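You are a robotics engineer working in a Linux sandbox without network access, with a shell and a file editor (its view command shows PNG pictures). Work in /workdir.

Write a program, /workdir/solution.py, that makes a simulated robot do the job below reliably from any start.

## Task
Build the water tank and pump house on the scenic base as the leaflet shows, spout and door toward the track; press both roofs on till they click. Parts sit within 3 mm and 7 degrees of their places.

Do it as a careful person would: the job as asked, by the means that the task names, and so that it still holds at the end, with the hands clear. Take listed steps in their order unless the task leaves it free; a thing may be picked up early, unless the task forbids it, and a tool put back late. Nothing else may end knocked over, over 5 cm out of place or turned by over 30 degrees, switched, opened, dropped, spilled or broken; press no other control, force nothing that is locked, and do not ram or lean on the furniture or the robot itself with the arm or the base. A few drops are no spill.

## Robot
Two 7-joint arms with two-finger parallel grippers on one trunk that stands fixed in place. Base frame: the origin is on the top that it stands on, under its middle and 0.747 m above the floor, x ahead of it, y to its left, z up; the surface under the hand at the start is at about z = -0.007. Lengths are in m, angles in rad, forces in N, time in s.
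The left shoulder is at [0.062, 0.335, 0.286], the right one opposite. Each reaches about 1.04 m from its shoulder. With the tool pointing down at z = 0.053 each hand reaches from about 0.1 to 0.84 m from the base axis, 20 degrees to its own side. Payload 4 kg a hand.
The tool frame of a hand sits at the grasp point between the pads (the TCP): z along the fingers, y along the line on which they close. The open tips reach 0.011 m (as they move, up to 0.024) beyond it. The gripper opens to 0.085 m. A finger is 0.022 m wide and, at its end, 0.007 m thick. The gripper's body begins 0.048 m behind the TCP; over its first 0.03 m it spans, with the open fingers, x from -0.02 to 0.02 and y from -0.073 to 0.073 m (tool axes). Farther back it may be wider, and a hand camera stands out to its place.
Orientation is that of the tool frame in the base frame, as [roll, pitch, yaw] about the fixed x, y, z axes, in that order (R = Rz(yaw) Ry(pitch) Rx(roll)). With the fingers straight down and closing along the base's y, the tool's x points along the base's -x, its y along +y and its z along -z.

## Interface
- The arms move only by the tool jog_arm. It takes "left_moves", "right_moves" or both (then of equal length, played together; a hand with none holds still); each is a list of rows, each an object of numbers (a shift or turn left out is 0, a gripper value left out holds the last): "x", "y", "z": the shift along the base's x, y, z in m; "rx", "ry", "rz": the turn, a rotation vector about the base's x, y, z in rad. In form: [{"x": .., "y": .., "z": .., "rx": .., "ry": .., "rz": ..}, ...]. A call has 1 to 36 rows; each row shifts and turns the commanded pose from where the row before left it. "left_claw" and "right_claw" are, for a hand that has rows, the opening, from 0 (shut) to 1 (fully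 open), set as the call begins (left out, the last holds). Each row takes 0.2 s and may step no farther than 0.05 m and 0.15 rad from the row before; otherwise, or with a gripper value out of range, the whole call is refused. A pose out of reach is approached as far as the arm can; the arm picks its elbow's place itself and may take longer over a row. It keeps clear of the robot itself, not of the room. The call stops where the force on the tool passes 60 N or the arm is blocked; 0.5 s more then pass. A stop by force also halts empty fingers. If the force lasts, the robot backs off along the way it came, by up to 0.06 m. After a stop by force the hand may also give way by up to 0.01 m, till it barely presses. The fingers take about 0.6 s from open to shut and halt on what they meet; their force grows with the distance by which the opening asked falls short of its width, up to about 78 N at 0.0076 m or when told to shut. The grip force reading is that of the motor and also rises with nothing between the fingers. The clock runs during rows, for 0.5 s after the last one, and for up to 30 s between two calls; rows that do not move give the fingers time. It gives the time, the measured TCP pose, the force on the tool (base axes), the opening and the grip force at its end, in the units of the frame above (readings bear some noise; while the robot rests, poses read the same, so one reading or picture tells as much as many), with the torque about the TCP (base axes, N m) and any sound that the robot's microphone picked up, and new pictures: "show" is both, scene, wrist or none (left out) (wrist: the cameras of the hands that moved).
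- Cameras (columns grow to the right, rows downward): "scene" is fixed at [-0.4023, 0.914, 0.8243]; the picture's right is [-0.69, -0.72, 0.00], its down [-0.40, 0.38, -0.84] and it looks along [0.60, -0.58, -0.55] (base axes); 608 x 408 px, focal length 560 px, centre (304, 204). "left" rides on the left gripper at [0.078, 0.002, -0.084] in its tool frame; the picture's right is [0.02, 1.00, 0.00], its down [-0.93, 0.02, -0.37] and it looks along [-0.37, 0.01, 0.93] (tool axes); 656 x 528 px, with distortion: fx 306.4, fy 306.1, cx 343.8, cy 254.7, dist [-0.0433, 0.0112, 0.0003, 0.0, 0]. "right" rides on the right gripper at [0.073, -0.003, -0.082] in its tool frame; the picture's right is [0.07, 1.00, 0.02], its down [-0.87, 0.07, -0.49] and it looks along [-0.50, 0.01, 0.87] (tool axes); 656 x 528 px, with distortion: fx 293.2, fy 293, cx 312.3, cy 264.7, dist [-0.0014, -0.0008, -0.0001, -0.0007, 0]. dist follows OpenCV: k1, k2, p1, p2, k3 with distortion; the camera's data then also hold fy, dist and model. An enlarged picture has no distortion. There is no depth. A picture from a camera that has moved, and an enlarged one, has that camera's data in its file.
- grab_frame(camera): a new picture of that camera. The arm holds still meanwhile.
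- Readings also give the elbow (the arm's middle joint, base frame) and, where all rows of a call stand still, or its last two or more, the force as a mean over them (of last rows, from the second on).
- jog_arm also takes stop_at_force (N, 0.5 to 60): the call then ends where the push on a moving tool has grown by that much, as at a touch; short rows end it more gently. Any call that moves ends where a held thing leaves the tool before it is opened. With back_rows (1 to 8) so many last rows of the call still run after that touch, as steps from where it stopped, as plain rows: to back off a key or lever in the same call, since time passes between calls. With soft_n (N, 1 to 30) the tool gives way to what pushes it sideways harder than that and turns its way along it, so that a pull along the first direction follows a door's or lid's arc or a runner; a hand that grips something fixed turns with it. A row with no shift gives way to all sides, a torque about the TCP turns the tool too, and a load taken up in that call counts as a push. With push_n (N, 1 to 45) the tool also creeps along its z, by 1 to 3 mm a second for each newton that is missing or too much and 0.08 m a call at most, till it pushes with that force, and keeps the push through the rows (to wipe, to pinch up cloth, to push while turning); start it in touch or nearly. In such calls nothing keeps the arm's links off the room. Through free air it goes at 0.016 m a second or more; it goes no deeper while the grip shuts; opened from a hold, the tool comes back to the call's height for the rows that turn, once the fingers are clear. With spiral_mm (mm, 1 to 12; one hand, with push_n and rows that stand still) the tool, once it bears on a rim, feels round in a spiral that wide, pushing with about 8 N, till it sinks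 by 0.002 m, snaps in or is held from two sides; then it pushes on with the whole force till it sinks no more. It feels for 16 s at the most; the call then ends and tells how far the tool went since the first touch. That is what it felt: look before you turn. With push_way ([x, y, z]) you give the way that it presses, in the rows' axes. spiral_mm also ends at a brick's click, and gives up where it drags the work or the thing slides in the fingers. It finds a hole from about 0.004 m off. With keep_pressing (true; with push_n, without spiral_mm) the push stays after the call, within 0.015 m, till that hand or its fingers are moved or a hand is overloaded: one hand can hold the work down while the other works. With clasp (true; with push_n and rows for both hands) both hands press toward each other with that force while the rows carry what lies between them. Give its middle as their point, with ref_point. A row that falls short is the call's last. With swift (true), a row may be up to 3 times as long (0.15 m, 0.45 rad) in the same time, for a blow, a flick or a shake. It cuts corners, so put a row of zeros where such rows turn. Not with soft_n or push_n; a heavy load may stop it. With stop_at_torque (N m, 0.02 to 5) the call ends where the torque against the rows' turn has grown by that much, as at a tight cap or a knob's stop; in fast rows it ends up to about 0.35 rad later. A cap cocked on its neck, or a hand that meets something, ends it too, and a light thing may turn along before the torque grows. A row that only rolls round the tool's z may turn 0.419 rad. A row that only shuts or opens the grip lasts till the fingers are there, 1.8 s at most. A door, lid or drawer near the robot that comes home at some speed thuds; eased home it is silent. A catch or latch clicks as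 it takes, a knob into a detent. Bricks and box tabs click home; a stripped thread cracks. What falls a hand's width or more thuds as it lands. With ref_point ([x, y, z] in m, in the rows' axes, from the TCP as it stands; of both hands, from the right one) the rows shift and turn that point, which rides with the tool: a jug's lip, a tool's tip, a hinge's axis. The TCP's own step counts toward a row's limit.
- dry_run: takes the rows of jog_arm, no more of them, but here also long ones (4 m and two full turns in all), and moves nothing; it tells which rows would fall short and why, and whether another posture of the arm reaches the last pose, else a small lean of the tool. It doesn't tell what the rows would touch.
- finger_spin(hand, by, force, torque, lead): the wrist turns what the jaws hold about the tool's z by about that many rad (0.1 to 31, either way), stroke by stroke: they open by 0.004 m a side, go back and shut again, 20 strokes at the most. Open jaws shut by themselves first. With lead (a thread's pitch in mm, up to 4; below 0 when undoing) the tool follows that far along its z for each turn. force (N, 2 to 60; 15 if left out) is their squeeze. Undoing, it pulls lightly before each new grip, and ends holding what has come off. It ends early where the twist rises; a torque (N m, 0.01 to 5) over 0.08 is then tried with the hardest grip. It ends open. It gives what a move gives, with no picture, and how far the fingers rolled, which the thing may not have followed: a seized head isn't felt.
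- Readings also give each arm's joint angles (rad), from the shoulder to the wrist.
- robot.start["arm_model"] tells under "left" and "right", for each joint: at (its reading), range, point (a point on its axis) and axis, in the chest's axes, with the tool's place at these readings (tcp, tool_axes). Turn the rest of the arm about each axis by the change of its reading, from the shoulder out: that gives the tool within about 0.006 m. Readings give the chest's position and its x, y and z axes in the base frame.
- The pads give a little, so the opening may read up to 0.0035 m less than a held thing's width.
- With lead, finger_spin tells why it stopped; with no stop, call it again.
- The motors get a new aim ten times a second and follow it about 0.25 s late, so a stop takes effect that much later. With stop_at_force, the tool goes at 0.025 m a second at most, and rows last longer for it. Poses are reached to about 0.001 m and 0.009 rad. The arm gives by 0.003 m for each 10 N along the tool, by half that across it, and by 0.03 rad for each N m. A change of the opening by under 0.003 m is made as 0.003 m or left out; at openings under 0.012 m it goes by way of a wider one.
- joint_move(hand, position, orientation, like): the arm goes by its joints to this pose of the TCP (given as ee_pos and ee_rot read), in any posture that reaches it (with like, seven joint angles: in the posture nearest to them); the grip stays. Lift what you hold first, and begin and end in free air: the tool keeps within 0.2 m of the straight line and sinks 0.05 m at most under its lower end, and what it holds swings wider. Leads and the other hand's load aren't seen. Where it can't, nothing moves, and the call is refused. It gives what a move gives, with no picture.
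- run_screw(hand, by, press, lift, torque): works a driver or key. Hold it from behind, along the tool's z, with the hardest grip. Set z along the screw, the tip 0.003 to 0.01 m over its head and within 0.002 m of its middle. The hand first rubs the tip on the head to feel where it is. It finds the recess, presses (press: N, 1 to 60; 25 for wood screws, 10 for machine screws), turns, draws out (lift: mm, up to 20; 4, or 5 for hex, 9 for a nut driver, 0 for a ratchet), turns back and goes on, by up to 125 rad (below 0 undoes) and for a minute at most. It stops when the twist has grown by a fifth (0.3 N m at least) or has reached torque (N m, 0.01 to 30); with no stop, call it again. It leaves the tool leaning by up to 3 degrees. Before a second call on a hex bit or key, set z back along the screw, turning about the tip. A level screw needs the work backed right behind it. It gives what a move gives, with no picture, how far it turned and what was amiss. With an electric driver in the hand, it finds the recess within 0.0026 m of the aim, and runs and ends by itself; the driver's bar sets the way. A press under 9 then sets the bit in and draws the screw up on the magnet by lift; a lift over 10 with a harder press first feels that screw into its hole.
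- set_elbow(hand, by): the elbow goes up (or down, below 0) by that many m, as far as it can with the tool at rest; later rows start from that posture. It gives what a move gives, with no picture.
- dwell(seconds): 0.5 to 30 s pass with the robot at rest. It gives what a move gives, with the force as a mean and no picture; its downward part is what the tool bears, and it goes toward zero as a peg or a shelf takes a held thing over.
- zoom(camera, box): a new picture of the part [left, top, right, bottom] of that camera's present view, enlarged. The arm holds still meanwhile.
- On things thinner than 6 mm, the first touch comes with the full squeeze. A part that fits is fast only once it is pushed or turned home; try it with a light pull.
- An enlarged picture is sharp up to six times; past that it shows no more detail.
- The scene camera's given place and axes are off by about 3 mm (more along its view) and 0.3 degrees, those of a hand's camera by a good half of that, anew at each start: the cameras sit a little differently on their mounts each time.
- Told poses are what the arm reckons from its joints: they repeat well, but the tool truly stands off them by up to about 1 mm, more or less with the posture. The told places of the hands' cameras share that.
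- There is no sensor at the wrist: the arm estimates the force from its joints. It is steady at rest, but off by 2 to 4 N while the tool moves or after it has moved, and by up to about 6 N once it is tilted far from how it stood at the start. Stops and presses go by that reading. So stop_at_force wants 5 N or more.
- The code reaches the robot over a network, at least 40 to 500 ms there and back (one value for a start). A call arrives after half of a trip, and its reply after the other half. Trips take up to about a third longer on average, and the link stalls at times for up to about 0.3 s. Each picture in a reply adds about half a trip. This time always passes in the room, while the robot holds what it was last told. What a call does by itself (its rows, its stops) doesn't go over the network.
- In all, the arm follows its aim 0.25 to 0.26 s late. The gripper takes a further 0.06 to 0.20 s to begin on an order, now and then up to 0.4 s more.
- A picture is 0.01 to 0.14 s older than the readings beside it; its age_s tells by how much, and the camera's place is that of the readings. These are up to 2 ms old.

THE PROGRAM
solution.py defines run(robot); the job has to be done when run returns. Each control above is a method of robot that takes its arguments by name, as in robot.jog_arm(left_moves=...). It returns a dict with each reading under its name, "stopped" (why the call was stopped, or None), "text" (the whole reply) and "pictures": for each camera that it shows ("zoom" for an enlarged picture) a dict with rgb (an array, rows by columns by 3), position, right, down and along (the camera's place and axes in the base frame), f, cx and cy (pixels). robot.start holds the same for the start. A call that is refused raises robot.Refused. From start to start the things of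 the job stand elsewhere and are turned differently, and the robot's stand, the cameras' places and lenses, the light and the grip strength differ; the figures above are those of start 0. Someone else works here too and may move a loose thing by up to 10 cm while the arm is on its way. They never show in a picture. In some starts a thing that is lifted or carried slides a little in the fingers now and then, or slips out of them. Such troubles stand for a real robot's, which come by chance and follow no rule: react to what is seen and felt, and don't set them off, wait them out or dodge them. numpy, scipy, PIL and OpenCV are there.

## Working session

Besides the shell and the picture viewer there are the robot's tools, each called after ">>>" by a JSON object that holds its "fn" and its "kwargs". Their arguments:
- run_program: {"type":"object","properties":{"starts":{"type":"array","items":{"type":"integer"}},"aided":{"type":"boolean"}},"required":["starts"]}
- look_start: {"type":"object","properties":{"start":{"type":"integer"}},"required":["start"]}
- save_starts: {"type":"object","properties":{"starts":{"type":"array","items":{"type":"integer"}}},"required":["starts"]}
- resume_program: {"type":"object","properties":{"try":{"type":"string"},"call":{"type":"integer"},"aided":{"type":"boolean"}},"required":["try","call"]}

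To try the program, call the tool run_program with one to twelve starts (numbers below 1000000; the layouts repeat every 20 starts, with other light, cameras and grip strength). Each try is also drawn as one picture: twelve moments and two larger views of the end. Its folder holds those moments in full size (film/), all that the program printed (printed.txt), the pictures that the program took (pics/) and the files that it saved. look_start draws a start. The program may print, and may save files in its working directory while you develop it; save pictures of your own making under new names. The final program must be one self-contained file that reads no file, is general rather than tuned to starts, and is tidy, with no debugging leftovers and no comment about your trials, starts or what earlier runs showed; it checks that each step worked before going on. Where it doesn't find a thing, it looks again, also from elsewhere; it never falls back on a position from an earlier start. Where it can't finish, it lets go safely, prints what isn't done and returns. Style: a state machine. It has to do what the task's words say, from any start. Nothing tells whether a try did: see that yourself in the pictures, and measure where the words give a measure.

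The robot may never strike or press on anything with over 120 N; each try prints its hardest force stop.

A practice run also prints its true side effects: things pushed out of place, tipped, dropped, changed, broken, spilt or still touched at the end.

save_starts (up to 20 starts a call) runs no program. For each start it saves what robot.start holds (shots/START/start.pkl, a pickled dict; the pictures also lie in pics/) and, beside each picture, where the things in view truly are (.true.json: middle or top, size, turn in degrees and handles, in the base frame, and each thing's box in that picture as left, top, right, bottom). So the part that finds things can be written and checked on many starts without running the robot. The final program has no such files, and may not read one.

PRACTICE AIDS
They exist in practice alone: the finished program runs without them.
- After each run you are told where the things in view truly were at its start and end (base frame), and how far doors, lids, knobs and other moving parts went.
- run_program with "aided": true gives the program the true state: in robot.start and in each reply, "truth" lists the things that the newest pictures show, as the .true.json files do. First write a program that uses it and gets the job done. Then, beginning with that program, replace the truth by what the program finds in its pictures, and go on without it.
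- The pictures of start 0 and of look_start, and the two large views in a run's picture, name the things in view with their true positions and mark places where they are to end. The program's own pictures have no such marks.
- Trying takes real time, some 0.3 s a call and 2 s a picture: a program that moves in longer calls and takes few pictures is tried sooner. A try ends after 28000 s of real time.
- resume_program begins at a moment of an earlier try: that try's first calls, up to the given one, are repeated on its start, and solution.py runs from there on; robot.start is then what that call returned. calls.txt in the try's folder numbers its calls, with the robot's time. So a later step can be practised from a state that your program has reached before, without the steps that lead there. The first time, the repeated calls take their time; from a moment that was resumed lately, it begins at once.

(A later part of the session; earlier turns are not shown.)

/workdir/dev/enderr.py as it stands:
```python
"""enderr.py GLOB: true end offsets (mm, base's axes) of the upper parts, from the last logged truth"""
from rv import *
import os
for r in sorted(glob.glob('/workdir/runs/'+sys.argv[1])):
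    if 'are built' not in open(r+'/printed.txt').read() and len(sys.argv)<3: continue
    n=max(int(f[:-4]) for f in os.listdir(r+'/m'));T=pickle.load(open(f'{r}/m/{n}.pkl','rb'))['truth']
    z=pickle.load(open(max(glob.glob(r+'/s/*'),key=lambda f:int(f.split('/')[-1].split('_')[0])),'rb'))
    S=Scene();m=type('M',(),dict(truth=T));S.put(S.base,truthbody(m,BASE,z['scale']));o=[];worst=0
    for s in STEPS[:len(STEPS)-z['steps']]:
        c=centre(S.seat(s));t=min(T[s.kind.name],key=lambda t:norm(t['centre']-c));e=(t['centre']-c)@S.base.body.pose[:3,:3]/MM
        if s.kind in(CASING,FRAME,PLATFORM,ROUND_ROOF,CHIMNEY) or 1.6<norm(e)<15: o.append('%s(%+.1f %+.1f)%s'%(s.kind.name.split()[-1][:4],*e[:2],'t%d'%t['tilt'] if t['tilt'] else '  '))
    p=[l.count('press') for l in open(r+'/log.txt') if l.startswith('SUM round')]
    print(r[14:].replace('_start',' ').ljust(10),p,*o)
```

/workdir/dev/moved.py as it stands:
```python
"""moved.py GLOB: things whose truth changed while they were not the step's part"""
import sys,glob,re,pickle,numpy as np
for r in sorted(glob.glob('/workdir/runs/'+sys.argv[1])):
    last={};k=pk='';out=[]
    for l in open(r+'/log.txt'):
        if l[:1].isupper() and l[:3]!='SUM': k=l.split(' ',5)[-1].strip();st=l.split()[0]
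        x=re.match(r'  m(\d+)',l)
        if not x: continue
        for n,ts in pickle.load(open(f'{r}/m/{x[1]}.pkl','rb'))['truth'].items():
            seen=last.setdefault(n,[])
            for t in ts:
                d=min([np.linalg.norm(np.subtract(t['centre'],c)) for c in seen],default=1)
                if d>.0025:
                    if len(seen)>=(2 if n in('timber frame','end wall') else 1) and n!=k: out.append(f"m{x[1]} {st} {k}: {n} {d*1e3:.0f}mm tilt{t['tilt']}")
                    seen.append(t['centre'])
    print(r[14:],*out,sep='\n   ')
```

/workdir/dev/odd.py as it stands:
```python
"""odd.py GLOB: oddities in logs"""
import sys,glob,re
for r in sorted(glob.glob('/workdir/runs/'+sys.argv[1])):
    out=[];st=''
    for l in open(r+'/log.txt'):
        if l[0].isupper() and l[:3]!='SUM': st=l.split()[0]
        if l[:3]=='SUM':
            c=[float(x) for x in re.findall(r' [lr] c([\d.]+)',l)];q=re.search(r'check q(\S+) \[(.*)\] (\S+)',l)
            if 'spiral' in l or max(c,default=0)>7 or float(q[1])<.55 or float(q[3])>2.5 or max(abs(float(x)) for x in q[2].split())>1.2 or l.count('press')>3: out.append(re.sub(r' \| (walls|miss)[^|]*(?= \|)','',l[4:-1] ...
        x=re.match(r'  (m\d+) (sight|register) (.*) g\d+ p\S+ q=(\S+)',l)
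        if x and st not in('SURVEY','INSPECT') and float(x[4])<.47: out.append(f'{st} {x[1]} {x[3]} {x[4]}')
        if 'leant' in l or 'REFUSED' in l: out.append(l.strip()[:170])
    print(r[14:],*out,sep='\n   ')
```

>>> {"fn": "run_program", "kwargs": {"starts": [1003,1005,1007,1008,1009,1012,1014,1018], "aided": true}}

```text
start 1003: the program ran to its end; ended at 1669 s after 775 calls; force stops 0; side effects: none; picture: runs/026_start1003/film.png
truly, at the start (base frame, m): scenic base middle [0.388, 0.025, 0.024], turned -78.0 degrees; red pipe casing middle [0.214, 0.413, 0.027], turned 17.0 degrees; timber frame middle [0.233, 0.39, 0.028], turned 103.0 degrees; timber frame middle [0.243, 0.34, 0.028], turned 102.0 degrees; tank platform middle [0.347, 0.444, 0.006], turned -157.0 degrees; water tank middle [0.364, 0.331, 0.026], turned 56.0 degrees; white model ladder middle [0.268, 0.226, 0.052], turned -78.0 degrees; door wall middle [0.4, -0.222, 0.019], turned -29.0 degrees; two-window wall middle [0.35, -0.224, 0.019], turned 171.0 degrees; end wall middle [0.378, -0.304, 0.019], turned 102.0 degrees; end wall middle [0.387, -0.339, 0.019], turned -125.0 degrees; brick chimney middle [0.477, -0.359, 0.013], turned -20.0 degrees; round green roof middle [0.362, 0.253, 0.017], turned 108.0 degrees; grey gabled roof middle [0.471, -0.204, 0.014], turned -152.0 degrees; water stop leaflet middle [0.602, 0.029, 0.128], turned -74.0 degrees; water tank parts board middle [0.296, 0.312, 0.003], turned -78.0 degrees
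truly, at the end (base frame, m): scenic base middle [0.388, 0.025, 0.024], turned -78.0 degrees; red pipe casing middle [0.389, 0.089, 0.041], turned 12.0 degrees; timber frame middle [0.394, 0.068, 0.042], turned -78.0 degrees; timber frame middle [0.385, 0.111, 0.042], turned 102.0 degrees; tank platform middle [0.39, 0.089, 0.069], turned 102.0 degrees; water tank middle [0.381, 0.086, 0.095], turned -78.0 degrees; white model ladder middle [0.397, 0.052, 0.066], turned -77.0 degrees; door wall middle [0.405, -0.045, 0.033], turned 102.0 degrees; end wall middle [0.418, -0.017, 0.033], turned -167.0 degrees; end wall middle [0.429, -0.066, 0.033], turned -168.0 degrees; brick chimney middle [0.424, -0.042, 0.079], turned 13.0 degrees; round green roof middle [0.39, 0.088, 0.129], turned 90.0 degrees; grey gabled roof middle [0.423, -0.041, 0.06], turned -77.0 degrees; pump house parts board middle [0.413, -0.271, 0.006], turned -89.0 degrees; water tank parts board middle [0.296, 0.312, 0.003], turned -78.0 degrees
carry: stopped (left hand): the held thing left the tool; the commanded pose is now the measured one
take: the tank platform is no longer where it was
inspect: the tank platform is not where it seemed to be
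insert: the gabled roof caught on the way in
The water tank and the pump house are built.
real 2375 s, cpu 329 s, 244 pictures, 380 MB

start 1005: the program ran to its end; ended at 1432 s after 608 calls; force stops 0; side effects: none; picture: runs/026_start1005/film.png
truly, at the start (base frame, m): scenic base middle [0.31, 0.02, 0.019], turned -96.0 degrees; red pipe casing middle [0.245, 0.298, 0.023], turned -73.0 degrees; timber frame middle [0.292, 0.397, 0.023], turned 97.0 degrees; timber frame middle [0.28, 0.364, 0.023], turned 85.0 degrees; tank platform middle [0.403, 0.402, 0.003], turned -150.0 degrees; water tank middle [0.345, 0.336, 0.021], turned -84.0 degrees; white model ladder middle [0.271, 0.246, 0.048], turned -95.0 degrees; door wall middle [0.207, -0.208, 0.015], turned 78.0 degrees; two-window wall middle [0.269, -0.226, 0.015], turned 83.0 degrees; end wall middle [0.216, -0.293, 0.015], turned 168.0 degrees; end wall middle [0.206, -0.341, 0.015], turned 48.0 degrees; brick chimney middle [0.244, -0.169, 0.008], turned 13.0 degrees; round green roof middle [0.367, 0.252, 0.012], turned 170.0 degrees; grey gabled roof middle [0.342, -0.276, 0.01], turned 95.0 degrees; water stop leaflet middle [0.512, -0.061, 0.123], turned -96.0 degrees; water tank parts board middle [0.323, 0.322, -0.002], turned -95.0 degrees
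truly, at the end (base frame, m): scenic base middle [0.31, 0.02, 0.019], turned -96.0 degrees; red pipe casing middle [0.331, 0.081, 0.037], turned -6.0 degrees; timber frame middle [0.329, 0.058, 0.037], turned -96.0 degrees; timber frame middle [0.333, 0.103, 0.037], turned -96.0 degrees; tank platform middle [0.331, 0.081, 0.065], turned 84.0 degrees; water tank middle [0.322, 0.082, 0.091], turned -95.0 degrees; white model ladder middle [0.327, 0.043, 0.062], turned -96.0 degrees; door wall middle [0.305, -0.053, 0.029], turned -96.0 degrees; end wall middle [0.326, -0.031, 0.029], turned 174.0 degrees; end wall middle [0.32, -0.08, 0.029], turned 174.0 degrees; brick chimney middle [0.323, -0.055, 0.075], turned -5.0 degrees; round green roof middle [0.331, 0.081, 0.125], turned 125.0 degrees; grey gabled roof middle [0.323, -0.055, 0.056], turned 84.0 degrees; water tank parts board middle [0.323, 0.322, -0.002], turned -95.0 degrees; pump house parts board middle [0.258, -0.269, 0.002], turned -102.0 degrees; water stop leaflet middle [0.512, -0.061, 0.123], turned -96.0 degrees
The water tank and the pump house are built.
real 2162 s, cpu 299 s, 180 pictures, 317 MB

start 1007: the program ran to its end; ended at 1408 s after 665 calls; force stops 0; side effects: none; picture: runs/026_start1007/film.png
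truly, at the start (base frame, m): scenic base middle [0.375, 0.004, 0.023], turned -103.0 degrees; red pipe casing middle [0.364, 0.293, 0.027], turned -95.0 degrees; timber frame middle [0.389, 0.4, 0.027], turned 77.0 degrees; timber frame middle [0.36, 0.334, 0.027], turned 67.0 degrees; tank platform middle [0.458, 0.383, 0.007], turned 83.0 degrees; water tank middle [0.456, 0.298, 0.025], turned 51.0 degrees; white model ladder middle [0.351, 0.236, 0.052], turned -103.0 degrees; door wall middle [0.271, -0.193, 0.019], turned 77.0 degrees; two-window wall middle [0.316, -0.206, 0.019], turned 83.0 degrees; end wall middle [0.248, -0.28, 0.019], turned 161.0 degrees; end wall middle [0.224, -0.333, 0.019], turned 168.0 degrees; brick chimney middle [0.33, -0.277, 0.013], turned 19.0 degrees; round green roof middle [0.458, 0.171, 0.016], turned 164.0 degrees; grey gabled roof middle [0.401, -0.187, 0.014], turned 37.0 degrees; water tank parts board middle [0.413, 0.303, 0.002], turned -103.0 degrees; water stop leaflet middle [0.598, 0.049, 0.127], turned -100.0 degrees
truly, at the end (base frame, m): scenic base middle [0.375, 0.004, 0.023], turned -103.0 degrees; red pipe casing middle [0.403, 0.062, 0.041], turned -13.0 degrees; timber frame middle [0.398, 0.041, 0.042], turned -103.0 degrees; timber frame middle [0.408, 0.084, 0.042], turned -103.0 degrees; tank platform middle [0.403, 0.062, 0.069], turned -103.0 degrees; water tank middle [0.394, 0.063, 0.096], turned -102.0 degrees; white model ladder middle [0.394, 0.024, 0.066], turned -102.0 degrees; door wall middle [0.36, -0.068, 0.033], turned 77.0 degrees; end wall middle [0.384, -0.048, 0.033], turned -13.0 degrees; end wall middle [0.373, -0.096, 0.033], turned 167.0 degrees; brick chimney middle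 [0.379, -0.072, 0.08], turned -13.0 degrees; round green roof middle [0.403, 0.061, 0.13], turned 141.0 degrees; grey gabled roof middle [0.378, -0.072, 0.06], turned 77.0 degrees; water tank parts board middle [0.413, 0.303, 0.002], turned -103.0 degrees; pump house parts board middle [0.293, -0.261, 0.006], turned -109.0 degrees
take: the fingers missed the tank platform
take: the fingers missed the tank platform
The water tank and the pump house are built.
real 2148 s, cpu 309 s, 192 pictures, 317 MB

start 1008: the program ran to its end; ended at 1514 s after 737 calls; force stops 0; side effects: none; picture: runs/026_start1008/film.png
truly, at the start (base frame, m): scenic base middle [0.35, 0.032, 0.025], turned -87.0 degrees; red pipe casing middle [0.216, 0.331, 0.028], turned 36.0 degrees; timber frame middle [0.253, 0.414, 0.029], turned 93.0 degrees; timber frame middle [0.238, 0.376, 0.029], turned 94.0 degrees; tank platform middle [0.331, 0.41, 0.009], turned 165.0 degrees; water tank middle [0.339, 0.32, 0.027], turned -64.0 degrees; white model ladder middle [0.263, 0.249, 0.052], turned -87.0 degrees; door wall middle [0.295, -0.222, 0.02], turned 156.0 degrees; two-window wall middle [0.349, -0.217, 0.02], turned 90.0 degrees; end wall middle [0.301, -0.304, 0.02], turned -127.0 degrees; end wall middle [0.312, -0.318, 0.02], turned 48.0 degrees; brick chimney middle [0.366, -0.311, 0.014], turned -21.0 degrees; round green roof middle [0.35, 0.254, 0.018], turned 97.0 degrees; grey gabled roof middle [0.401, -0.233, 0.016], turned -47.0 degrees; water stop leaflet middle [0.566, 0.096, 0.129], turned -82.0 degrees; water tank parts board middle [0.303, 0.329, 0.004], turned -87.0 degrees
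truly, at the end (base frame, m): scenic base middle [0.35, 0.032, 0.025], turned -87.0 degrees; red pipe casing middle [0.361, 0.094, 0.042], turned 3.0 degrees; timber frame middle [0.362, 0.072, 0.042], turned -87.0 degrees; timber frame middle [0.36, 0.116, 0.042], turned -86.0 degrees; tank platform middle [0.361, 0.094, 0.069], turned 94.0 degrees; water tank middle [0.352, 0.093, 0.095], turned -85.0 degrees; white model ladder middle [0.363, 0.056, 0.066], turned -87.0 degrees; door wall middle [0.356, -0.04, 0.034], turned -87.0 degrees; two-window wall middle [0.393, -0.037, 0.034], turned 93.0 degrees; end wall middle [0.373, -0.014, 0.034], turned -177.0 degrees; end wall middle [0.31, -0.314, 0.005], turned 48.0 degrees; brick chimney middle [0.366, -0.311, 0.014], turned -21.0 degrees; round green roof middle [0.361, 0.094, 0.128], turned 71.0 degrees; grey gabled roof middle [0.401, -0.233, 0.016], turned -47.0 degrees; water tank parts board middle [0.302, 0.329, 0.004], turned -86.0 degrees; pump house parts board middle [0.347, -0.262, 0.008], turned -94.0 degrees
carry: stopped (left hand): the held thing left the tool; the commanded pose is now the measured one
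viewpoint: there is no clear way
take: the water tank is no longer where it was
inspect: the water tank is not where it seemed to be
carry: stopped (left hand): the held thing left the tool; the commanded pose is now the measured one
plan: there is no room to grip the end wall
plan: there is no room to grip the end wall
plan: there is no room to grip the end wall
plan: there is no room to grip the end wall
plan: there is no room to grip the end wall
plan: there is no room to grip the end wall
plan: there is no room to grip the end wall
plan: there is no room to grip the end wall
plan: there is no room to grip the end wall
plan: there is no room to grip the end wall
Not done: end wall, gabled roof, chimney
real 2358 s, cpu 510 s, 255 pictures, 354 MB

start 1009: the program ran to its end; ended at 1301 s after 661 calls; force stops 0; side effects: none; picture: runs/026_start1009/film.png
truly, at the start (base frame, m): scenic base middle [0.327, 0.009, 0.021], turned -92.0 degrees; red pipe casing middle [0.201, 0.309, 0.018], turned -62.0 degrees; timber frame middle [0.26, 0.41, 0.024], turned 85.0 degrees; timber frame middle [0.261, 0.321, 0.024], turned 69.0 degrees; tank platform middle [0.349, 0.446, 0.003], turned -178.0 degrees; water tank middle [0.336, 0.293, 0.022], turned 103.0 degrees; white model ladder middle [0.26, 0.236, 0.048], turned -92.0 degrees; door wall middle [0.238, -0.223, 0.016], turned 41.0 degrees; two-window wall middle [0.275, -0.219, 0.016], turned 45.0 degrees; end wall middle [0.244, -0.298, 0.017], turned -43.0 degrees; end wall middle [0.257, -0.332, 0.017], turned -127.0 degrees; brick chimney middle [0.306, -0.24, 0.01], turned -100.0 degrees; round green roof middle [0.33, 0.219, 0.014], turned -31.0 degrees; grey gabled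 roof middle [0.333, -0.181, 0.012], turned -92.0 degrees; water stop leaflet middle [0.541, 0.093, 0.126], turned -95.0 degrees; water tank parts board middle [0.305, 0.31, 0.001], turned -92.0 degrees
truly, at the end (base frame, m): scenic base middle [0.327, 0.009, 0.021], turned -91.0 degrees; red pipe casing middle [0.342, 0.069, 0.038], turned 89.0 degrees; timber frame middle [0.342, 0.047, 0.038], turned -91.0 degrees; timber frame middle [0.343, 0.09, 0.038], turned 89.0 degrees; tank platform middle [0.342, 0.069, 0.064], turned 88.0 degrees; water tank middle [0.334, 0.069, 0.089], turned -91.0 degrees; white model ladder middle [0.341, 0.032, 0.061], turned -91.0 degrees; two-window wall middle [0.363, -0.061, 0.03], turned 89.0 degrees; end wall middle [0.345, -0.037, 0.03], turned -1.0 degrees; end wall middle [0.344, -0.085, 0.03], turned 179.0 degrees; brick chimney middle [0.345, -0.061, 0.074], turned -93.0 degrees; round green roof middle [0.342, 0.068, 0.121], turned -49.0 degrees; grey gabled roof middle [0.345, -0.061, 0.055], turned -91.0 degrees; water tank parts board middle [0.305, 0.31, 0.001], turned -92.0 degrees; pump house parts board middle [0.301, -0.265, 0.004], turned -86.0 degrees; water stop leaflet middle [0.541, 0.093, 0.126], turned -95.0 degrees
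carry: stopped (left hand): the held thing left the tool; the commanded pose is now the measured one
viewpoint: there is no clear way
viewpoint: there is no clear way
The water tank and the pump house are built.
real 2080 s, cpu 345 s, 199 pictures, 317 MB

start 1012: the program ran to its end; ended at 1441 s after 680 calls; force stops 0; side effects: none; picture: runs/026_start1012/film.png
truly, at the start (base frame, m): scenic base middle [0.332, -0.063, 0.02], turned -105.0 degrees; red pipe casing middle [0.378, 0.373, 0.018], turned -77.0 degrees; timber frame middle [0.358, 0.331, 0.024], turned 75.0 degrees; timber frame middle [0.345, 0.283, 0.024], turned 75.0 degrees; tank platform middle [0.446, 0.282, 0.005], turned 14.0 degrees; water tank middle [0.401, 0.125, 0.022], turned -68.0 degrees; white model ladder middle [0.316, 0.171, 0.048], turned -105.0 degrees; door wall middle [0.249, -0.264, 0.016], turned -158.0 degrees; two-window wall middle [0.21, -0.262, 0.016], turned -100.0 degrees; end wall middle [0.209, -0.335, 0.016], turned -112.0 degrees; end wall middle [0.186, -0.394, 0.016], turned -49.0 degrees; brick chimney middle [0.232, -0.227, 0.01], turned -83.0 degrees; round green roof middle [0.423, 0.193, 0.013], turned -179.0 degrees; grey gabled roof middle [0.311, -0.273, 0.011], turned -14.0 degrees; water stop leaflet middle [0.533, -0.083, 0.125], turned -103.0 degrees; water tank parts board middle [0.379, 0.235, 0.0], turned -105.0 degrees
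truly, at the end (base frame, m): scenic base middle [0.332, -0.063, 0.02], turned -105.0 degrees; red pipe casing middle [0.362, -0.007, 0.038], turned -105.0 degrees; timber frame middle [0.356, -0.028, 0.038], turned -105.0 degrees; timber frame middle [0.367, 0.014, 0.038], turned -104.0 degrees; tank platform middle [0.361, -0.007, 0.065], turned -104.0 degrees; water tank middle [0.352, -0.005, 0.091], turned -103.0 degrees; white model ladder middle [0.352, -0.043, 0.062], turned -105.0 degrees; door wall middle [0.316, -0.133, 0.03], turned 76.0 degrees; two-window wall middle [0.352, -0.142, 0.03], turned 76.0 degrees; end wall middle [0.34, -0.114, 0.03], turned -14.0 degrees; end wall middle [0.448, -0.357, -0.005], turned -107.0 degrees; brick chimney middle [0.232, -0.227, 0.01], turned -83.0 degrees; round green roof middle [0.361, -0.007, 0.124], turned 144.0 degrees; grey gabled roof middle [0.311, -0.273, 0.011], turned -14.0 degrees; pump house parts board middle [0.242, -0.322, 0.003], turned -110.0 degrees; water tank parts board middle [0.379, 0.235, 0.0], turned -105.0 degrees
take: stopped in row 2 (right hand): the held thing left the tool; the commanded pose is now the measured one
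take: there is no clear way
take: there is no clear way
take: there is no clear way
take: there is no clear way
take: there is no clear way
take: there is no clear way
take: there is no clear way
take: there is no clear way
take: there is no clear way
Not done: end wall, gabled roof, chimney
real 2339 s, cpu 546 s, 227 pictures, 354 MB

start 1014: the program ran to its end; ended at 1448 s after 640 calls; force stops 0; side effects: none; picture: runs/026_start1014/film.png
truly, at the start (base frame, m): scenic base middle [0.37, 0.009, 0.017], turned -102.0 degrees; red pipe casing middle [0.288, 0.316, -0.001], turned 91.0 degrees; timber frame middle [0.38, 0.399, 0.02], turned 78.0 degrees; timber frame middle [0.37, 0.353, 0.02], turned 78.0 degrees; tank platform middle [0.49, 0.399, 0.0], turned 27.0 degrees; water tank middle [0.445, 0.214, 0.018], turned 62.0 degrees; white model ladder middle [0.347, 0.246, 0.043], turned -102.0 degrees; door wall middle [0.27, -0.231, 0.013], turned 126.0 degrees; two-window wall middle [0.223, -0.217, 0.013], turned 84.0 degrees; end wall middle [0.213, -0.269, 0.013], turned 116.0 degrees; brick chimney middle [0.228, -0.162, 0.007], turned -93.0 degrees; round green roof middle [0.435, 0.313, 0.01], turned -151.0 degrees; grey gabled roof middle [0.369, -0.277, 0.003], turned 166.0 degrees; water tank parts board middle [0.404, 0.309, -0.003], turned -102.0 degrees; water stop leaflet middle [0.601, 0.029, 0.123], turned -104.0 degrees; pump house parts board middle [0.258, -0.268, 0.001], turned -110.0 degrees
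truly, at the end (base frame, m): scenic base middle [0.37, 0.01, 0.017], turned -102.0 degrees; red pipe casing middle [0.395, 0.064, 0.033], turned -12.0 degrees; timber frame middle [0.391, 0.044, 0.033], turned -102.0 degrees; timber frame middle [0.4, 0.084, 0.033], turned 78.0 degrees; tank platform middle [0.396, 0.064, 0.059], turned -102.0 degrees; water tank middle [0.388, 0.066, 0.084], turned -102.0 degrees; white model ladder middle [0.388, 0.029, 0.056], turned 77.0 degrees; door wall middle [0.357, -0.057, 0.026], turned 78.0 degrees; end wall middle [0.369, -0.083, 0.026], turned 168.0 degrees; brick chimney middle [0.374, -0.06, 0.069], turned -12.0 degrees; round green roof middle [0.396, 0.064, 0.115], turned 175.0 degrees; grey gabled roof middle [0.374, -0.061, 0.05], turned -102.0 degrees; water tank parts board middle [0.403, 0.309, -0.003], turned -102.0 degrees; pump house parts board middle [0.258, -0.268, 0.001], turned -110.0 degrees
The water tank and the pump house are built.
real 2197 s, cpu 310 s, 184 pictures, 316 MB

start 1018: the program ran to its end; ended at 1432 s after 632 calls; force stops 0; side effects: none; picture: runs/026_start1018/film.png
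truly, at the start (base frame, m): scenic base middle [0.362, 0.032, 0.019], turned -83.0 degrees; red pipe casing middle [0.236, 0.32, 0.023], turned -76.0 degrees; timber frame middle [0.237, 0.408, 0.023], turned 97.0 degrees; timber frame middle [0.243, 0.358, 0.023], turned 97.0 degrees; tank platform middle [0.347, 0.421, 0.003], turned -79.0 degrees; water tank middle [0.367, 0.233, 0.021], turned -36.0 degrees; white model ladder middle [0.259, 0.24, 0.048], turned -83.0 degrees; door wall middle [0.322, -0.221, 0.015], turned -23.0 degrees; two-window wall middle [0.383, -0.207, 0.015], turned 80.0 degrees; end wall middle [0.342, -0.311, 0.015], turned 174.0 degrees; end wall middle [0.329, -0.349, 0.015], turned 118.0 degrees; brick chimney middle [0.414, -0.345, 0.008], turned 70.0 degrees; round green roof middle [0.333, 0.321, 0.012], turned -47.0 degrees; grey gabled roof middle [0.434, -0.18, 0.01], turned -84.0 degrees; water stop leaflet middle [0.58, 0.156, 0.123], turned -81.0 degrees; water tank parts board middle [0.294, 0.325, -0.002], turned -83.0 degrees
truly, at the end (base frame, m): scenic base middle [0.362, 0.032, 0.019], turned -83.0 degrees; red pipe casing middle [0.368, 0.096, 0.037], turned -83.0 degrees; timber frame middle [0.371, 0.074, 0.037], turned -83.0 degrees; timber frame middle [0.365, 0.119, 0.037], turned 97.0 degrees; tank platform middle [0.368, 0.096, 0.065], turned 97.0 degrees; water tank middle [0.359, 0.095, 0.092], turned -82.0 degrees; white model ladder middle [0.374, 0.058, 0.062], turned -82.0 degrees; door wall middle [0.374, -0.041, 0.029], turned 98.0 degrees; two-window wall middle [0.411, -0.036, 0.029], turned 98.0 degrees; end wall middle [0.389, -0.014, 0.029], turned -172.0 degrees; end wall middle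 [0.396, -0.063, 0.029], turned -172.0 degrees; brick chimney middle [0.392, -0.039, 0.076], turned 98.0 degrees; round green roof middle [0.368, 0.097, 0.126], turned -78.0 degrees; grey gabled roof middle [0.392, -0.038, 0.056], turned -82.0 degrees; pump house parts board middle [0.381, -0.264, 0.002], turned -84.0 degrees; water tank parts board middle [0.294, 0.325, -0.002], turned -83.0 degrees
inspect: there is no clear way
The water tank and the pump house are built.
real 2135 s, cpu 279 s, 186 pictures, 314 MB
```

View /workdir/runs/025_start1015/film.png

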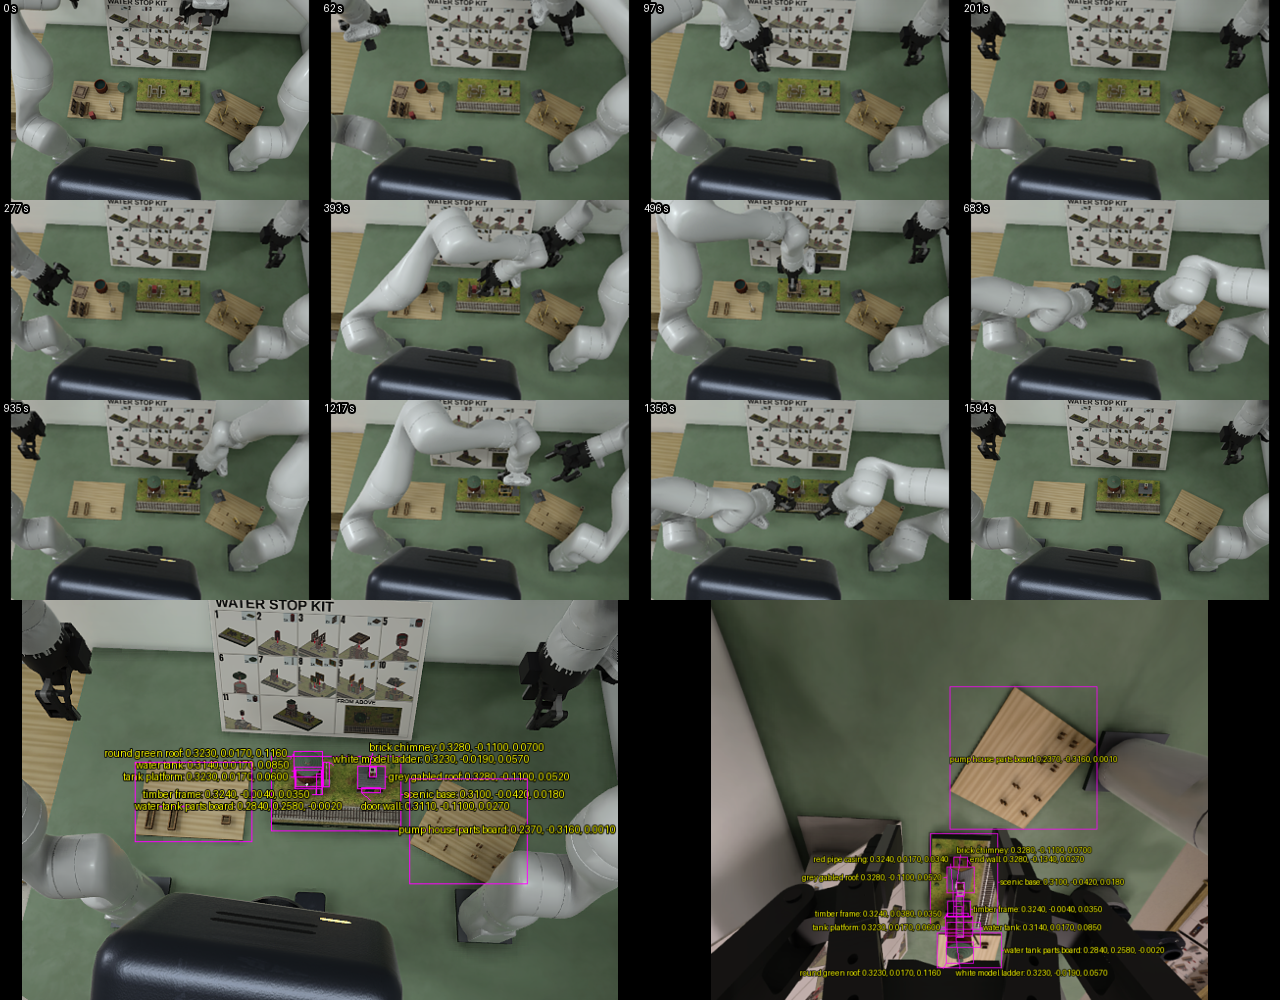

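```bash
cd /workdir/dev; ./py enderr.py '026_*'; python odd.py '026_*' | cut -c1-230; python moved.py '026_*' | cut -c1-200; grep -h "# lean" ../runs/026_*/log.txt | tr '\n' ' '
```

```text
026 1003   [1, 0] casi(+0.1 +0.2)   fram(-0.1 +0.8)   fram(-0.5 +0.7)   plat(+0.3 +1.2)   tank(+1.3 +0.2)   roof(+1.2 +1.0)   chim(+0.5 +1.1)  
026 1005   [1] casi(+0.1 +0.3)   fram(+0.4 -0.0)   fram(+0.9 +0.7)   plat(+0.1 +0.3)   roof(+0.1 +0.3)   chim(+0.1 +0.4)  
026 1007   [1] casi(-0.1 +0.1)   fram(-0.5 +0.0)   fram(-0.8 -0.1)   plat(-0.1 +0.1)   roof(+0.8 +0.3)   chim(+0.4 +0.8)  
026 1009   [1] casi(-0.5 +0.5)   fram(-0.3 +1.1)   fram(+0.3 +0.8)   plat(-0.5 +0.5)   roof(+0.5 +0.5)   chim(+0.3 -0.1)  
026 1014   [1] casi(+0.2 +0.1)t180 fram(+0.2 +0.8)   fram(-0.1 +0.3)   plat(-0.0 +1.1)   roof(-0.0 +1.1)   chim(+0.1 -0.3)  
026 1018   [1] casi(+0.1 -0.5)   fram(-0.7 -0.6)   fram(+0.0 -0.2)   plat(+0.1 -0.5)   roof(-0.9 -0.3)   wall(+0.8 +1.5)   wall(+0.5 +1.9)   chim(+1.0 +0.8)  
026_start1003
   TAKE m88 tank platform 0.09
   ALIGN m116 tank platform 0.44
   CHECK m131 water tank 0.39
   round roof | l c0.1 w14+12 z20 o0 t0 | short 4.5 | spiral -0.3 | press 3.8 -1.3 [0. 0.] | check q0.57 [ 1.4  2.7 -1.4] 2.1
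   CHECK m208 house footings 0.46
   gabled roof | r c0.1 w17+12 z18 o0 t0 | short 7.4 | spiral 7.2 | r c0.1 w17+12 z18 o0 t0 | short 1.2 | press 5.3 0.0 [ 0.1 -0.4] | check q0.81 [-0.   0.1  0.1] 0.3
026_start1005
   REFUSED joint_move it found no way there; nothing moved
   end wall | r c8.3 w4+12 z31 o6 t30 | short 0.5 | check q0.75 [-0.4  0.5  0.1] 0.6
026_start1007
   CARRY m165 two-window wall 0.40
026_start1008
   TAKE m101 water tank 0.13
   round roof | l c0.0 w14+12 z19 o0 t0 | short 1.1 | press 1.3 -0.1 [-0.1  0.2] | check q0.70 [0.3 0.5 0.1] 2.8
   ladder | lean 0.5 | l c1.1 w13+12 z85 o5 t0 | l c1.1 w13+12 z85 o5 t0 | short 4.5 | spiral -0.2 | check q0.70 [-0.4 -0.   0.3] 1.1
   end wall | r c7.9 w4+5 z26 o0 t0 | short 0.3 | check q0.76 [0.3 0.6 0.1] 0.7
026_start1009
   REFUSED joint_move it found no way there; nothing moved
   PLUMB m123 tank footings 0.46
   door wall | r c2.4 w4+5 z24 o2 t15 | short 0.2 | check q0.67 [-0.   1.4  1.5] 0.6
   end wall | r c7.7 w4+12 z24 o2 t15 | short -0.0 | check q0.71 [ 0.  -0.2  0.1] 0.4
   end wall | r c7.7 w4+12 z24 o2 t15 | short 0.5 | check q0.75 [-0.2 -0.   0.1] 0.7
   chimney | lean 0.3 | r c0.1 w13+12 z11 o0 t0 | short 2.8 | spiral -0.3 | check q0.78 [-0.1  0.1  0.1] 1.2
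026_start1012
   end wall | r c8.6 w4+12 z31 o6 t30 | short 0.2 | check q0.72 [ 0.2  0.2 -0. ] 0.4
026_start1014
   timber frame | l c0.3 w52+12 z38 o0 t0 | short 4.1 | spiral -0.4 | check q0.70 [-0.4  0.  -0. ] 0.5
   round roof | l c0.1 w14+12 z19 o0 t0 | short 0.9 | press 1.4 -0.2 [0.1 0.2] | check q0.80 [ 0.7 -0.1 -1.4] 0.9
   end wall | l c7.4 w4+12 z24 o0 t0 | short -0.1 | check q0.73 [-0.1  0.   0. ] 0.6
   end wall | r c9.5 w4+12 z31 o6 t30 | short -0.2 | check q0.77 [0.  0.5 0.1] 0.5
026_start1018
026_start1003
026_start1005
026_start1007
026_start1008
026_start1009
026_start1012
026_start1014
026_start1018
  # lean 1.1   # lean 1.1   # lean 0.2   # lean 0.2   # lean 1.0   # lean 1.2   # lean 0.5   # lean 0.4   # lean 0.3   # lean 0.1   # lean -0.3   # lean -0.4   # lean 0.0   # lean -0.0 
```

```bash
cd /workdir/dev; cat src/g_plan.py
```

```text
from src.f_scene import *  # DEV


# ---------------------------------------------------------------------------------------------
# Planning grips, viewpoints and ways.  Costs count like millimetres of clearance given up.
# ---------------------------------------------------------------------------------------------

ROOMY, TIGHTEST, GIVE = 4 * MM, 0.3 * MM, 2 * MM
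TAKING_GAPS = ((6 * MM, 0.0), (4 * MM, 0.3), (2.5 * MM, 0.6))
LEAVING_GAPS = ((2.5 * MM, 0.0),)
HANDOVER_COST, ASIDE_COST, MISS_COST, WORST_COST = 3.0, 10.0, 4.0, 45.0


@dataclass
class Grip:
    """The tool's pose in a part's frame, with the fingers shut to `width` and opened to `opening`."""
    tool: np.ndarray
    width: float
    cost: float
    opening: float = FULL_OPENING


@dataclass
class Plan:
    """An arm takes a part: to seat it, to hold it in a `meeting` pose for the other arm, or to put it `aside`."""
    arm: Arm
    grip: Grip
    cost: float
    meeting: np.ndarray = None
    aside: bool = False


@functools.cache
def grips_on(kind, scale):
    grips = []
    depths, offsets = ((7, 0), (4.8, 1), (3.2, 2.5)), ((0, 0), (5, 1), (-5, 1))
    for pinch, side, angle in itertools.product(kind.pinches, (1, -1), np.radians(range(0, 360, 15))):
        across, width = side * pinch.axis, pinch.width * MM * scale
        ahead = carry(spin(across, angle), X if across[2] else -Z)
        middle = pose_of(np.multiply(pinch.point, MM * scale), np.c_[np.cross(across, ahead), across, ahead])
        grips += [Grip(middle @ pose_of((offset * MM, 0, depth * MM - fingertip(width))), width,
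                       pinch.cost + shallow + aside)
                  for depth, shallow in depths for offset, aside in offsets]
    return grips


def lean_cost(upward):
    """The cost of a hand's lean, from the upward part of the tool's z."""
    lean = np.arccos(np.clip(-upward, -1, 1))
    return 2 * lean + 2 * lean ** 2


class Station:
    """A part at a place where an arm is to take it or to leave it."""

    def __init__(self, arm, kind, body, obstacles, gaps, in_air=False):
        self.arm, self.kind, self.body, self.obstacles, self.gaps = arm, kind, body, obstacles, gaps
        self.in_air = in_air
        self.itself = Obstacles([body])
        self.grips = grips_on(kind, body.scale)
        self.turns = np.array(kind.symmetries)
        upward = np.array([grip.tool[:3, 2] for grip in self.grips]) @ (body.pose @ self.turns)[:, 2, :3].T
        self.least_costs = self.lean_cost(upward.min(1))

    def lean_cost(self, upward):
        return 0.1 * lean_cost(upward) if self.in_air else np.where(upward < -0.45, lean_cost(upward), np.inf)

    def adapt(self, grip):
        """The cheapest of a grip's symmetric twins, with an opening and its cost here; None if none will do."""
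        best = None
        for cost, k in sorted((self.effort(grip, turn), k) for k, turn in enumerate(self.turns)):
            for gap, narrow in self.gaps:
                if cost + narrow < (best.cost if best else np.inf):
                    twin = Grip(self.turns[k] @ grip.tool, grip.width, cost + narrow, grip.width + 2 * gap)
                    twin.cost += self.crowding(twin)
                    if twin.cost < (best.cost if best else np.inf):
                        best = twin
        return best

    def effort(self, grip, turn):
        tool = self.body.pose @ turn @ grip.tool
        cost = float(self.lean_cost(tool[2, 2]))
        for pose in (shifted(tool, 0.05 * Z), backed(tool), tool):
            if cost == np.inf or (joints := self.arm.posture(pose)) is None:
                return np.inf
        misses = sum(norm(tool[:3, 3] - missed[:3, 3]) < 12 * MM and norm(turn_between(tool, missed)) < 0.4
                     for missed in self.arm.misses)
        across = max(0, -0.2 - self.arm.side * tool[1, 3])
        return cost + MISS_COST * misses + 60 * across + 0.04 * joints[6] ** 2 + 5 * max(0, abs(joints[6]) - 2.5)

    def crowding(self, grip):
        """The cost of passing close to things.  As the arm gives, the tips may just touch what is under them."""
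        tool = self.body.pose @ grip.tool
        backs = [-tool[:3, 2] * back for back in (GIVE, 15 * MM, 35 * MM)]
        ups = [] if self.in_air or tool[2, 2] < -0.99 else [Z * up * MM for up in (10, 25)]
        shut_gap, gap = self.obstacles.clearance(hand_at(shifted(tool, backs[0]), grip.width), ROOMY), ROOMY
        for by in backs + ups:
            if min(shut_gap, gap) >= TIGHTEST:
                gap = self.obstacles.clearance(hand_at(shifted(tool, by), grip.opening), gap)
        if min(shut_gap, gap) < TIGHTEST or self.itself.clearance(hand_at(tool, grip.opening), ROOMY) < 1.2 * MM:
            return np.inf
        hidden = self.obstacles.hidden_share((tool @ self.arm.mount)[:3, 3], self.body.spread(12))
        return 0.4 * ((ROOMY - gap) / MM) ** 2 + 0.2 * ((ROOMY - shut_gap) / MM) ** 2 + 0.5 * hidden

    def choices(self, count, ceiling):
        """The cheapest few grips that will do."""
        bounds = self.least_costs + [grip.cost for grip in self.grips]
        adapted = (replace(twin, cost=twin.cost + self.grips[k].cost) for k in np.argsort(bounds)
                   if bounds[k] < ceiling and (twin := self.adapt(self.grips[k])))
        return list(itertools.islice((grip for grip in adapted if grip.cost < ceiling), count))


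def plan_direct(source, seat, ceiling=WORST_COST):
    """The cheapest grip with which one arm both takes and seats a part."""
    best, bounds = None, source.least_costs + seat.least_costs + [grip.cost for grip in source.grips]
    for k in np.argsort(bounds):
        if bounds[k] >= ceiling:
            break
        grip = source.grips[k]
        if (leaving := seat.adapt(grip)) and (taking := source.adapt(grip)):
            cost = grip.cost + taking.cost + leaving.cost
            if cost < ceiling:
                best, ceiling = Plan(source.arm, taking, cost), cost - 0.3
    return best


def plan_handover(source, seat, ceiling):
    """A grip for one arm, and a pose in which it leaves room for a grip with which the other seats the part."""
    givers = source.choices(40, ceiling - HANDOVER_COST)
    takers = [replace(grip, tool=turn @ grip.tool) for grip in seat.choices(40 * bool(givers), ceiling)
              for turn in seat.turns[::max(1, len(seat.turns) // 4)]]
    hands = [Obstacles([hand_at(giver.tool, opening, fine=True) for opening in (giver.width, giver.opening)])
             for giver in givers]
    pairs = [(HANDOVER_COST + giver.cost + taker.cost, giver, hand, taker)
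             for giver, hand in zip(givers, hands) for taker in takers]
    best = None
    for cost, giver, hand, taker in sorted(pairs, key=lambda pair: pair[0]):
        gap, needed = 2 * ROOMY, max(2 * MM, 2 * ROOMY - 2 * (ceiling - cost) * MM)
        for back, wider in ((0, 8), (0, 0), (15, 8)):
            if gap > needed:
                gap = hand.clearance(hand_at(backed(taker.tool, back * MM), taker.width + wider * MM), gap)
        if gap > needed:
            meeting = meeting_pose(source.body, ((source.arm, giver), (seat.arm, taker)), source.obstacles)
            if meeting is not None:
                best = Plan(source.arm, giver, cost + 0.5 * (2 * ROOMY - gap) / MM, meeting)
                ceiling = best.cost - 0.3
    return best


def plan_aside(source, _, ceiling):
    """A grip with which a part can at least be put where it is easier to take."""
    plans = [Plan(source.arm, grip, grip.cost + ASIDE_COST, aside=True)
             for grip in source.choices(20, ceiling - ASIDE_COST)]
    return min(plans, key=lambda plan: plan.cost, default=None)


def best_plan(arms, kind, body, seat, obstacles, may_put_aside):
    """The cheapest way to begin with a part; the first arm is the nearer one."""
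    near, far = [Station(arm, kind, body, obstacles, TAKING_GAPS) for arm in arms]
    near_seat, far_seat = [Station(arm, kind, seat, obstacles, LEAVING_GAPS) for arm in arms]
    ways = [(plan_direct, near, near_seat), (plan_direct, far, far_seat),
            (plan_handover, near, far_seat), (plan_handover, far, near_seat),
            (plan_aside, near, None), (plan_aside, far, None)]
    best = None
    for planner, source, goal in ways:
        if planner is not plan_aside or not best or may_put_aside and body.pose[2, 2] > 0.9:
            best = planner(source, goal, best.cost - 1 if best else WORST_COST) or best
    return best


def meeting_pose(body, holds, obstacles):
    """A pose of a part in the air in which two arms, each from its own side, can hold it with ease."""
    def ease(pose):
        tools = [(arm, pose @ grip.tool) for arm, grip in holds]
        return sum(-arm.side * tool[1, 2] - 0.5 * tool[2, 2] for arm, tool in tools)

    poses = [pose_of(MEETING_PLACE - turn @ body.shape.middle, turn)
             for turn in Rotation.random(600, random_state=RANDOM).as_matrix()]
    for pose in sorted(poses, key=ease, reverse=True)[:100]:
        hands = [(arm, backed(pose @ grip.tool, back)) for arm, grip in holds for back in (0, 2 * STANDOFF)]
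        if (all(arm.posture(tool, spare=0.15) is not None for arm, tool in hands)
                and all(obstacles.clearance(hand_at(tool, FULL_OPENING), 0.02) >= 0.02 for _, tool in hands)):
            return pose
    return None


def viewpoints(arm, points, distance, elevations, obstacles, eyes, sweep):
    """Tool poses for looking at some points, the best first: a free sight from elsewhere than other eyes.

    The arm looks from its own side, or from up to `sweep` rad round from there.
    """
    target, rated = points.mean(0), []
    bearings = np.arange(RANDOM.uniform(0, 0.25) - sweep, sweep, 0.25) + arm.side * np.pi / 2
    for bearing, elevation in grid(bearings, elevations):
        for farther, aside in itertools.product((0, 0.05, 0.1), (0.25, -0.15)):
            pose = arm.viewpoint(target, bearing, elevation, distance + farther, aside)
            joints = arm.posture(pose)
            if joints is not None and obstacles.clearance(hand_at(pose, FULL_OPENING), 0.035) >= 0.035:
                eye = (pose @ arm.mount)[:3, 3]
                apart = min([abs(np.sin(bearing - np.arctan2(*(other - target)[1::-1]))) for other in eyes], default=0)
                across = max(0, 0.15 - arm.side * carry(pose, -HAND * Z)[1])
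                effort = 0.05 * norm(joints - arm.joints) + 2 * across + 2 * farther - 0.3 * aside
                rated.append((effort + 2 * obstacles.hidden_share(eye, points) - 2 * apart, pose))
                break
    return [pose for _, pose in sorted(rated, key=lambda entry: entry[0])]


def free_spot(arm, body, grip, obstacles):
    """A tool pose that rests a held body on the open table, within easy reach; or None."""
    around, handy = Obstacles(obstacles.bodies, walls=obstacles.walls), np.array([0.4, 0.25 * arm.side])
    height = obstacles.table + body.pose[2, 3] - body.corners[:, 2].min()
    places = sorted(handy + RANDOM.uniform(-0.25, 0.25, (400, 2)), key=lambda place: norm(place - handy))
    for room, place, turn in itertools.product((45 * MM, 20 * MM), places, (0, 1, -1)):
        there = body.at(shifted(spin(Z, turn) @ pose_of(turn=body.pose[:3, :3]), (*place, height)))
        tool = there.pose @ grip.tool
        hands = hand_at(tool, grip.opening), hand_at(backed(tool), FULL_OPENING)
        if (norm(place - arm.shoulder[:2]) > 0.29
                and all(arm.posture(shifted(hand.pose, rise * Z)) is not None for hand in hands for rise in (0, 0.06))
                and around.clearance(there, room) >= room
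                and all(around.clearance(hand, 20 * MM) >= 20 * MM for hand in hands)):
            return tool
    return None


def find_way(arm, goal, obstacles, load=None):
    """Poses to swing through from over the arm's pose to over the goal, no higher than need be; or None."""
    start = arm.pose
    movers = [hand_at(start, arm.opening)] + [load] * bool(load)

    def free(pose, room):
        return all(obstacles.clearance(body.at(pose @ inverse(start) @ body.pose), room) >= room for body in movers)

    def clear(first, last, room):
        postures = np.linspace(first, last, 3 + int(np.abs(last - first) @ [20, 20, 15, 15, 10, 10, 4]))
        return all(free(arm.pose_at(joints), room) for joints in RANDOM.permutation(postures))

    def raised(pose, level):
        return shifted(pose, Z * max(0, level - pose[2, 3]))

    ceiling = min(next((level for level in np.arange(pose[2, 3], 0.42, 0.015)
                        if not free(raised(pose, level + 0.015), 2 * MM)), 0.42) for pose in (start, goal))
    places = RANDOM.uniform((0.3, 0.15, 0.2), (0.5, 0.45, 0.36), (12, 3)) * [1, arm.side, 1]
    detours = [[shifted(spin(Z, RANDOM.uniform(1.5, 4.8)) @ DOWN, place)] for place in places]
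    for room, detour in itertools.product((15 * MM, 6 * MM), [[]] + detours):
        for level in np.arange(min(start[2, 3], goal[2, 3]), ceiling + MM, 0.045 if detour else 0.015):
            way = [raised(start, level), *detour, raised(goal, level)]
            postures = [arm.joints if level <= start[2, 3] else arm.posture(way[0]), *map(arm.posture, way[1:])]
            if (all(joints is not None for joints in postures)
                    and all(clear(*pair, room) for pair in itertools.pairwise(postures))):
                return way
    return None
```

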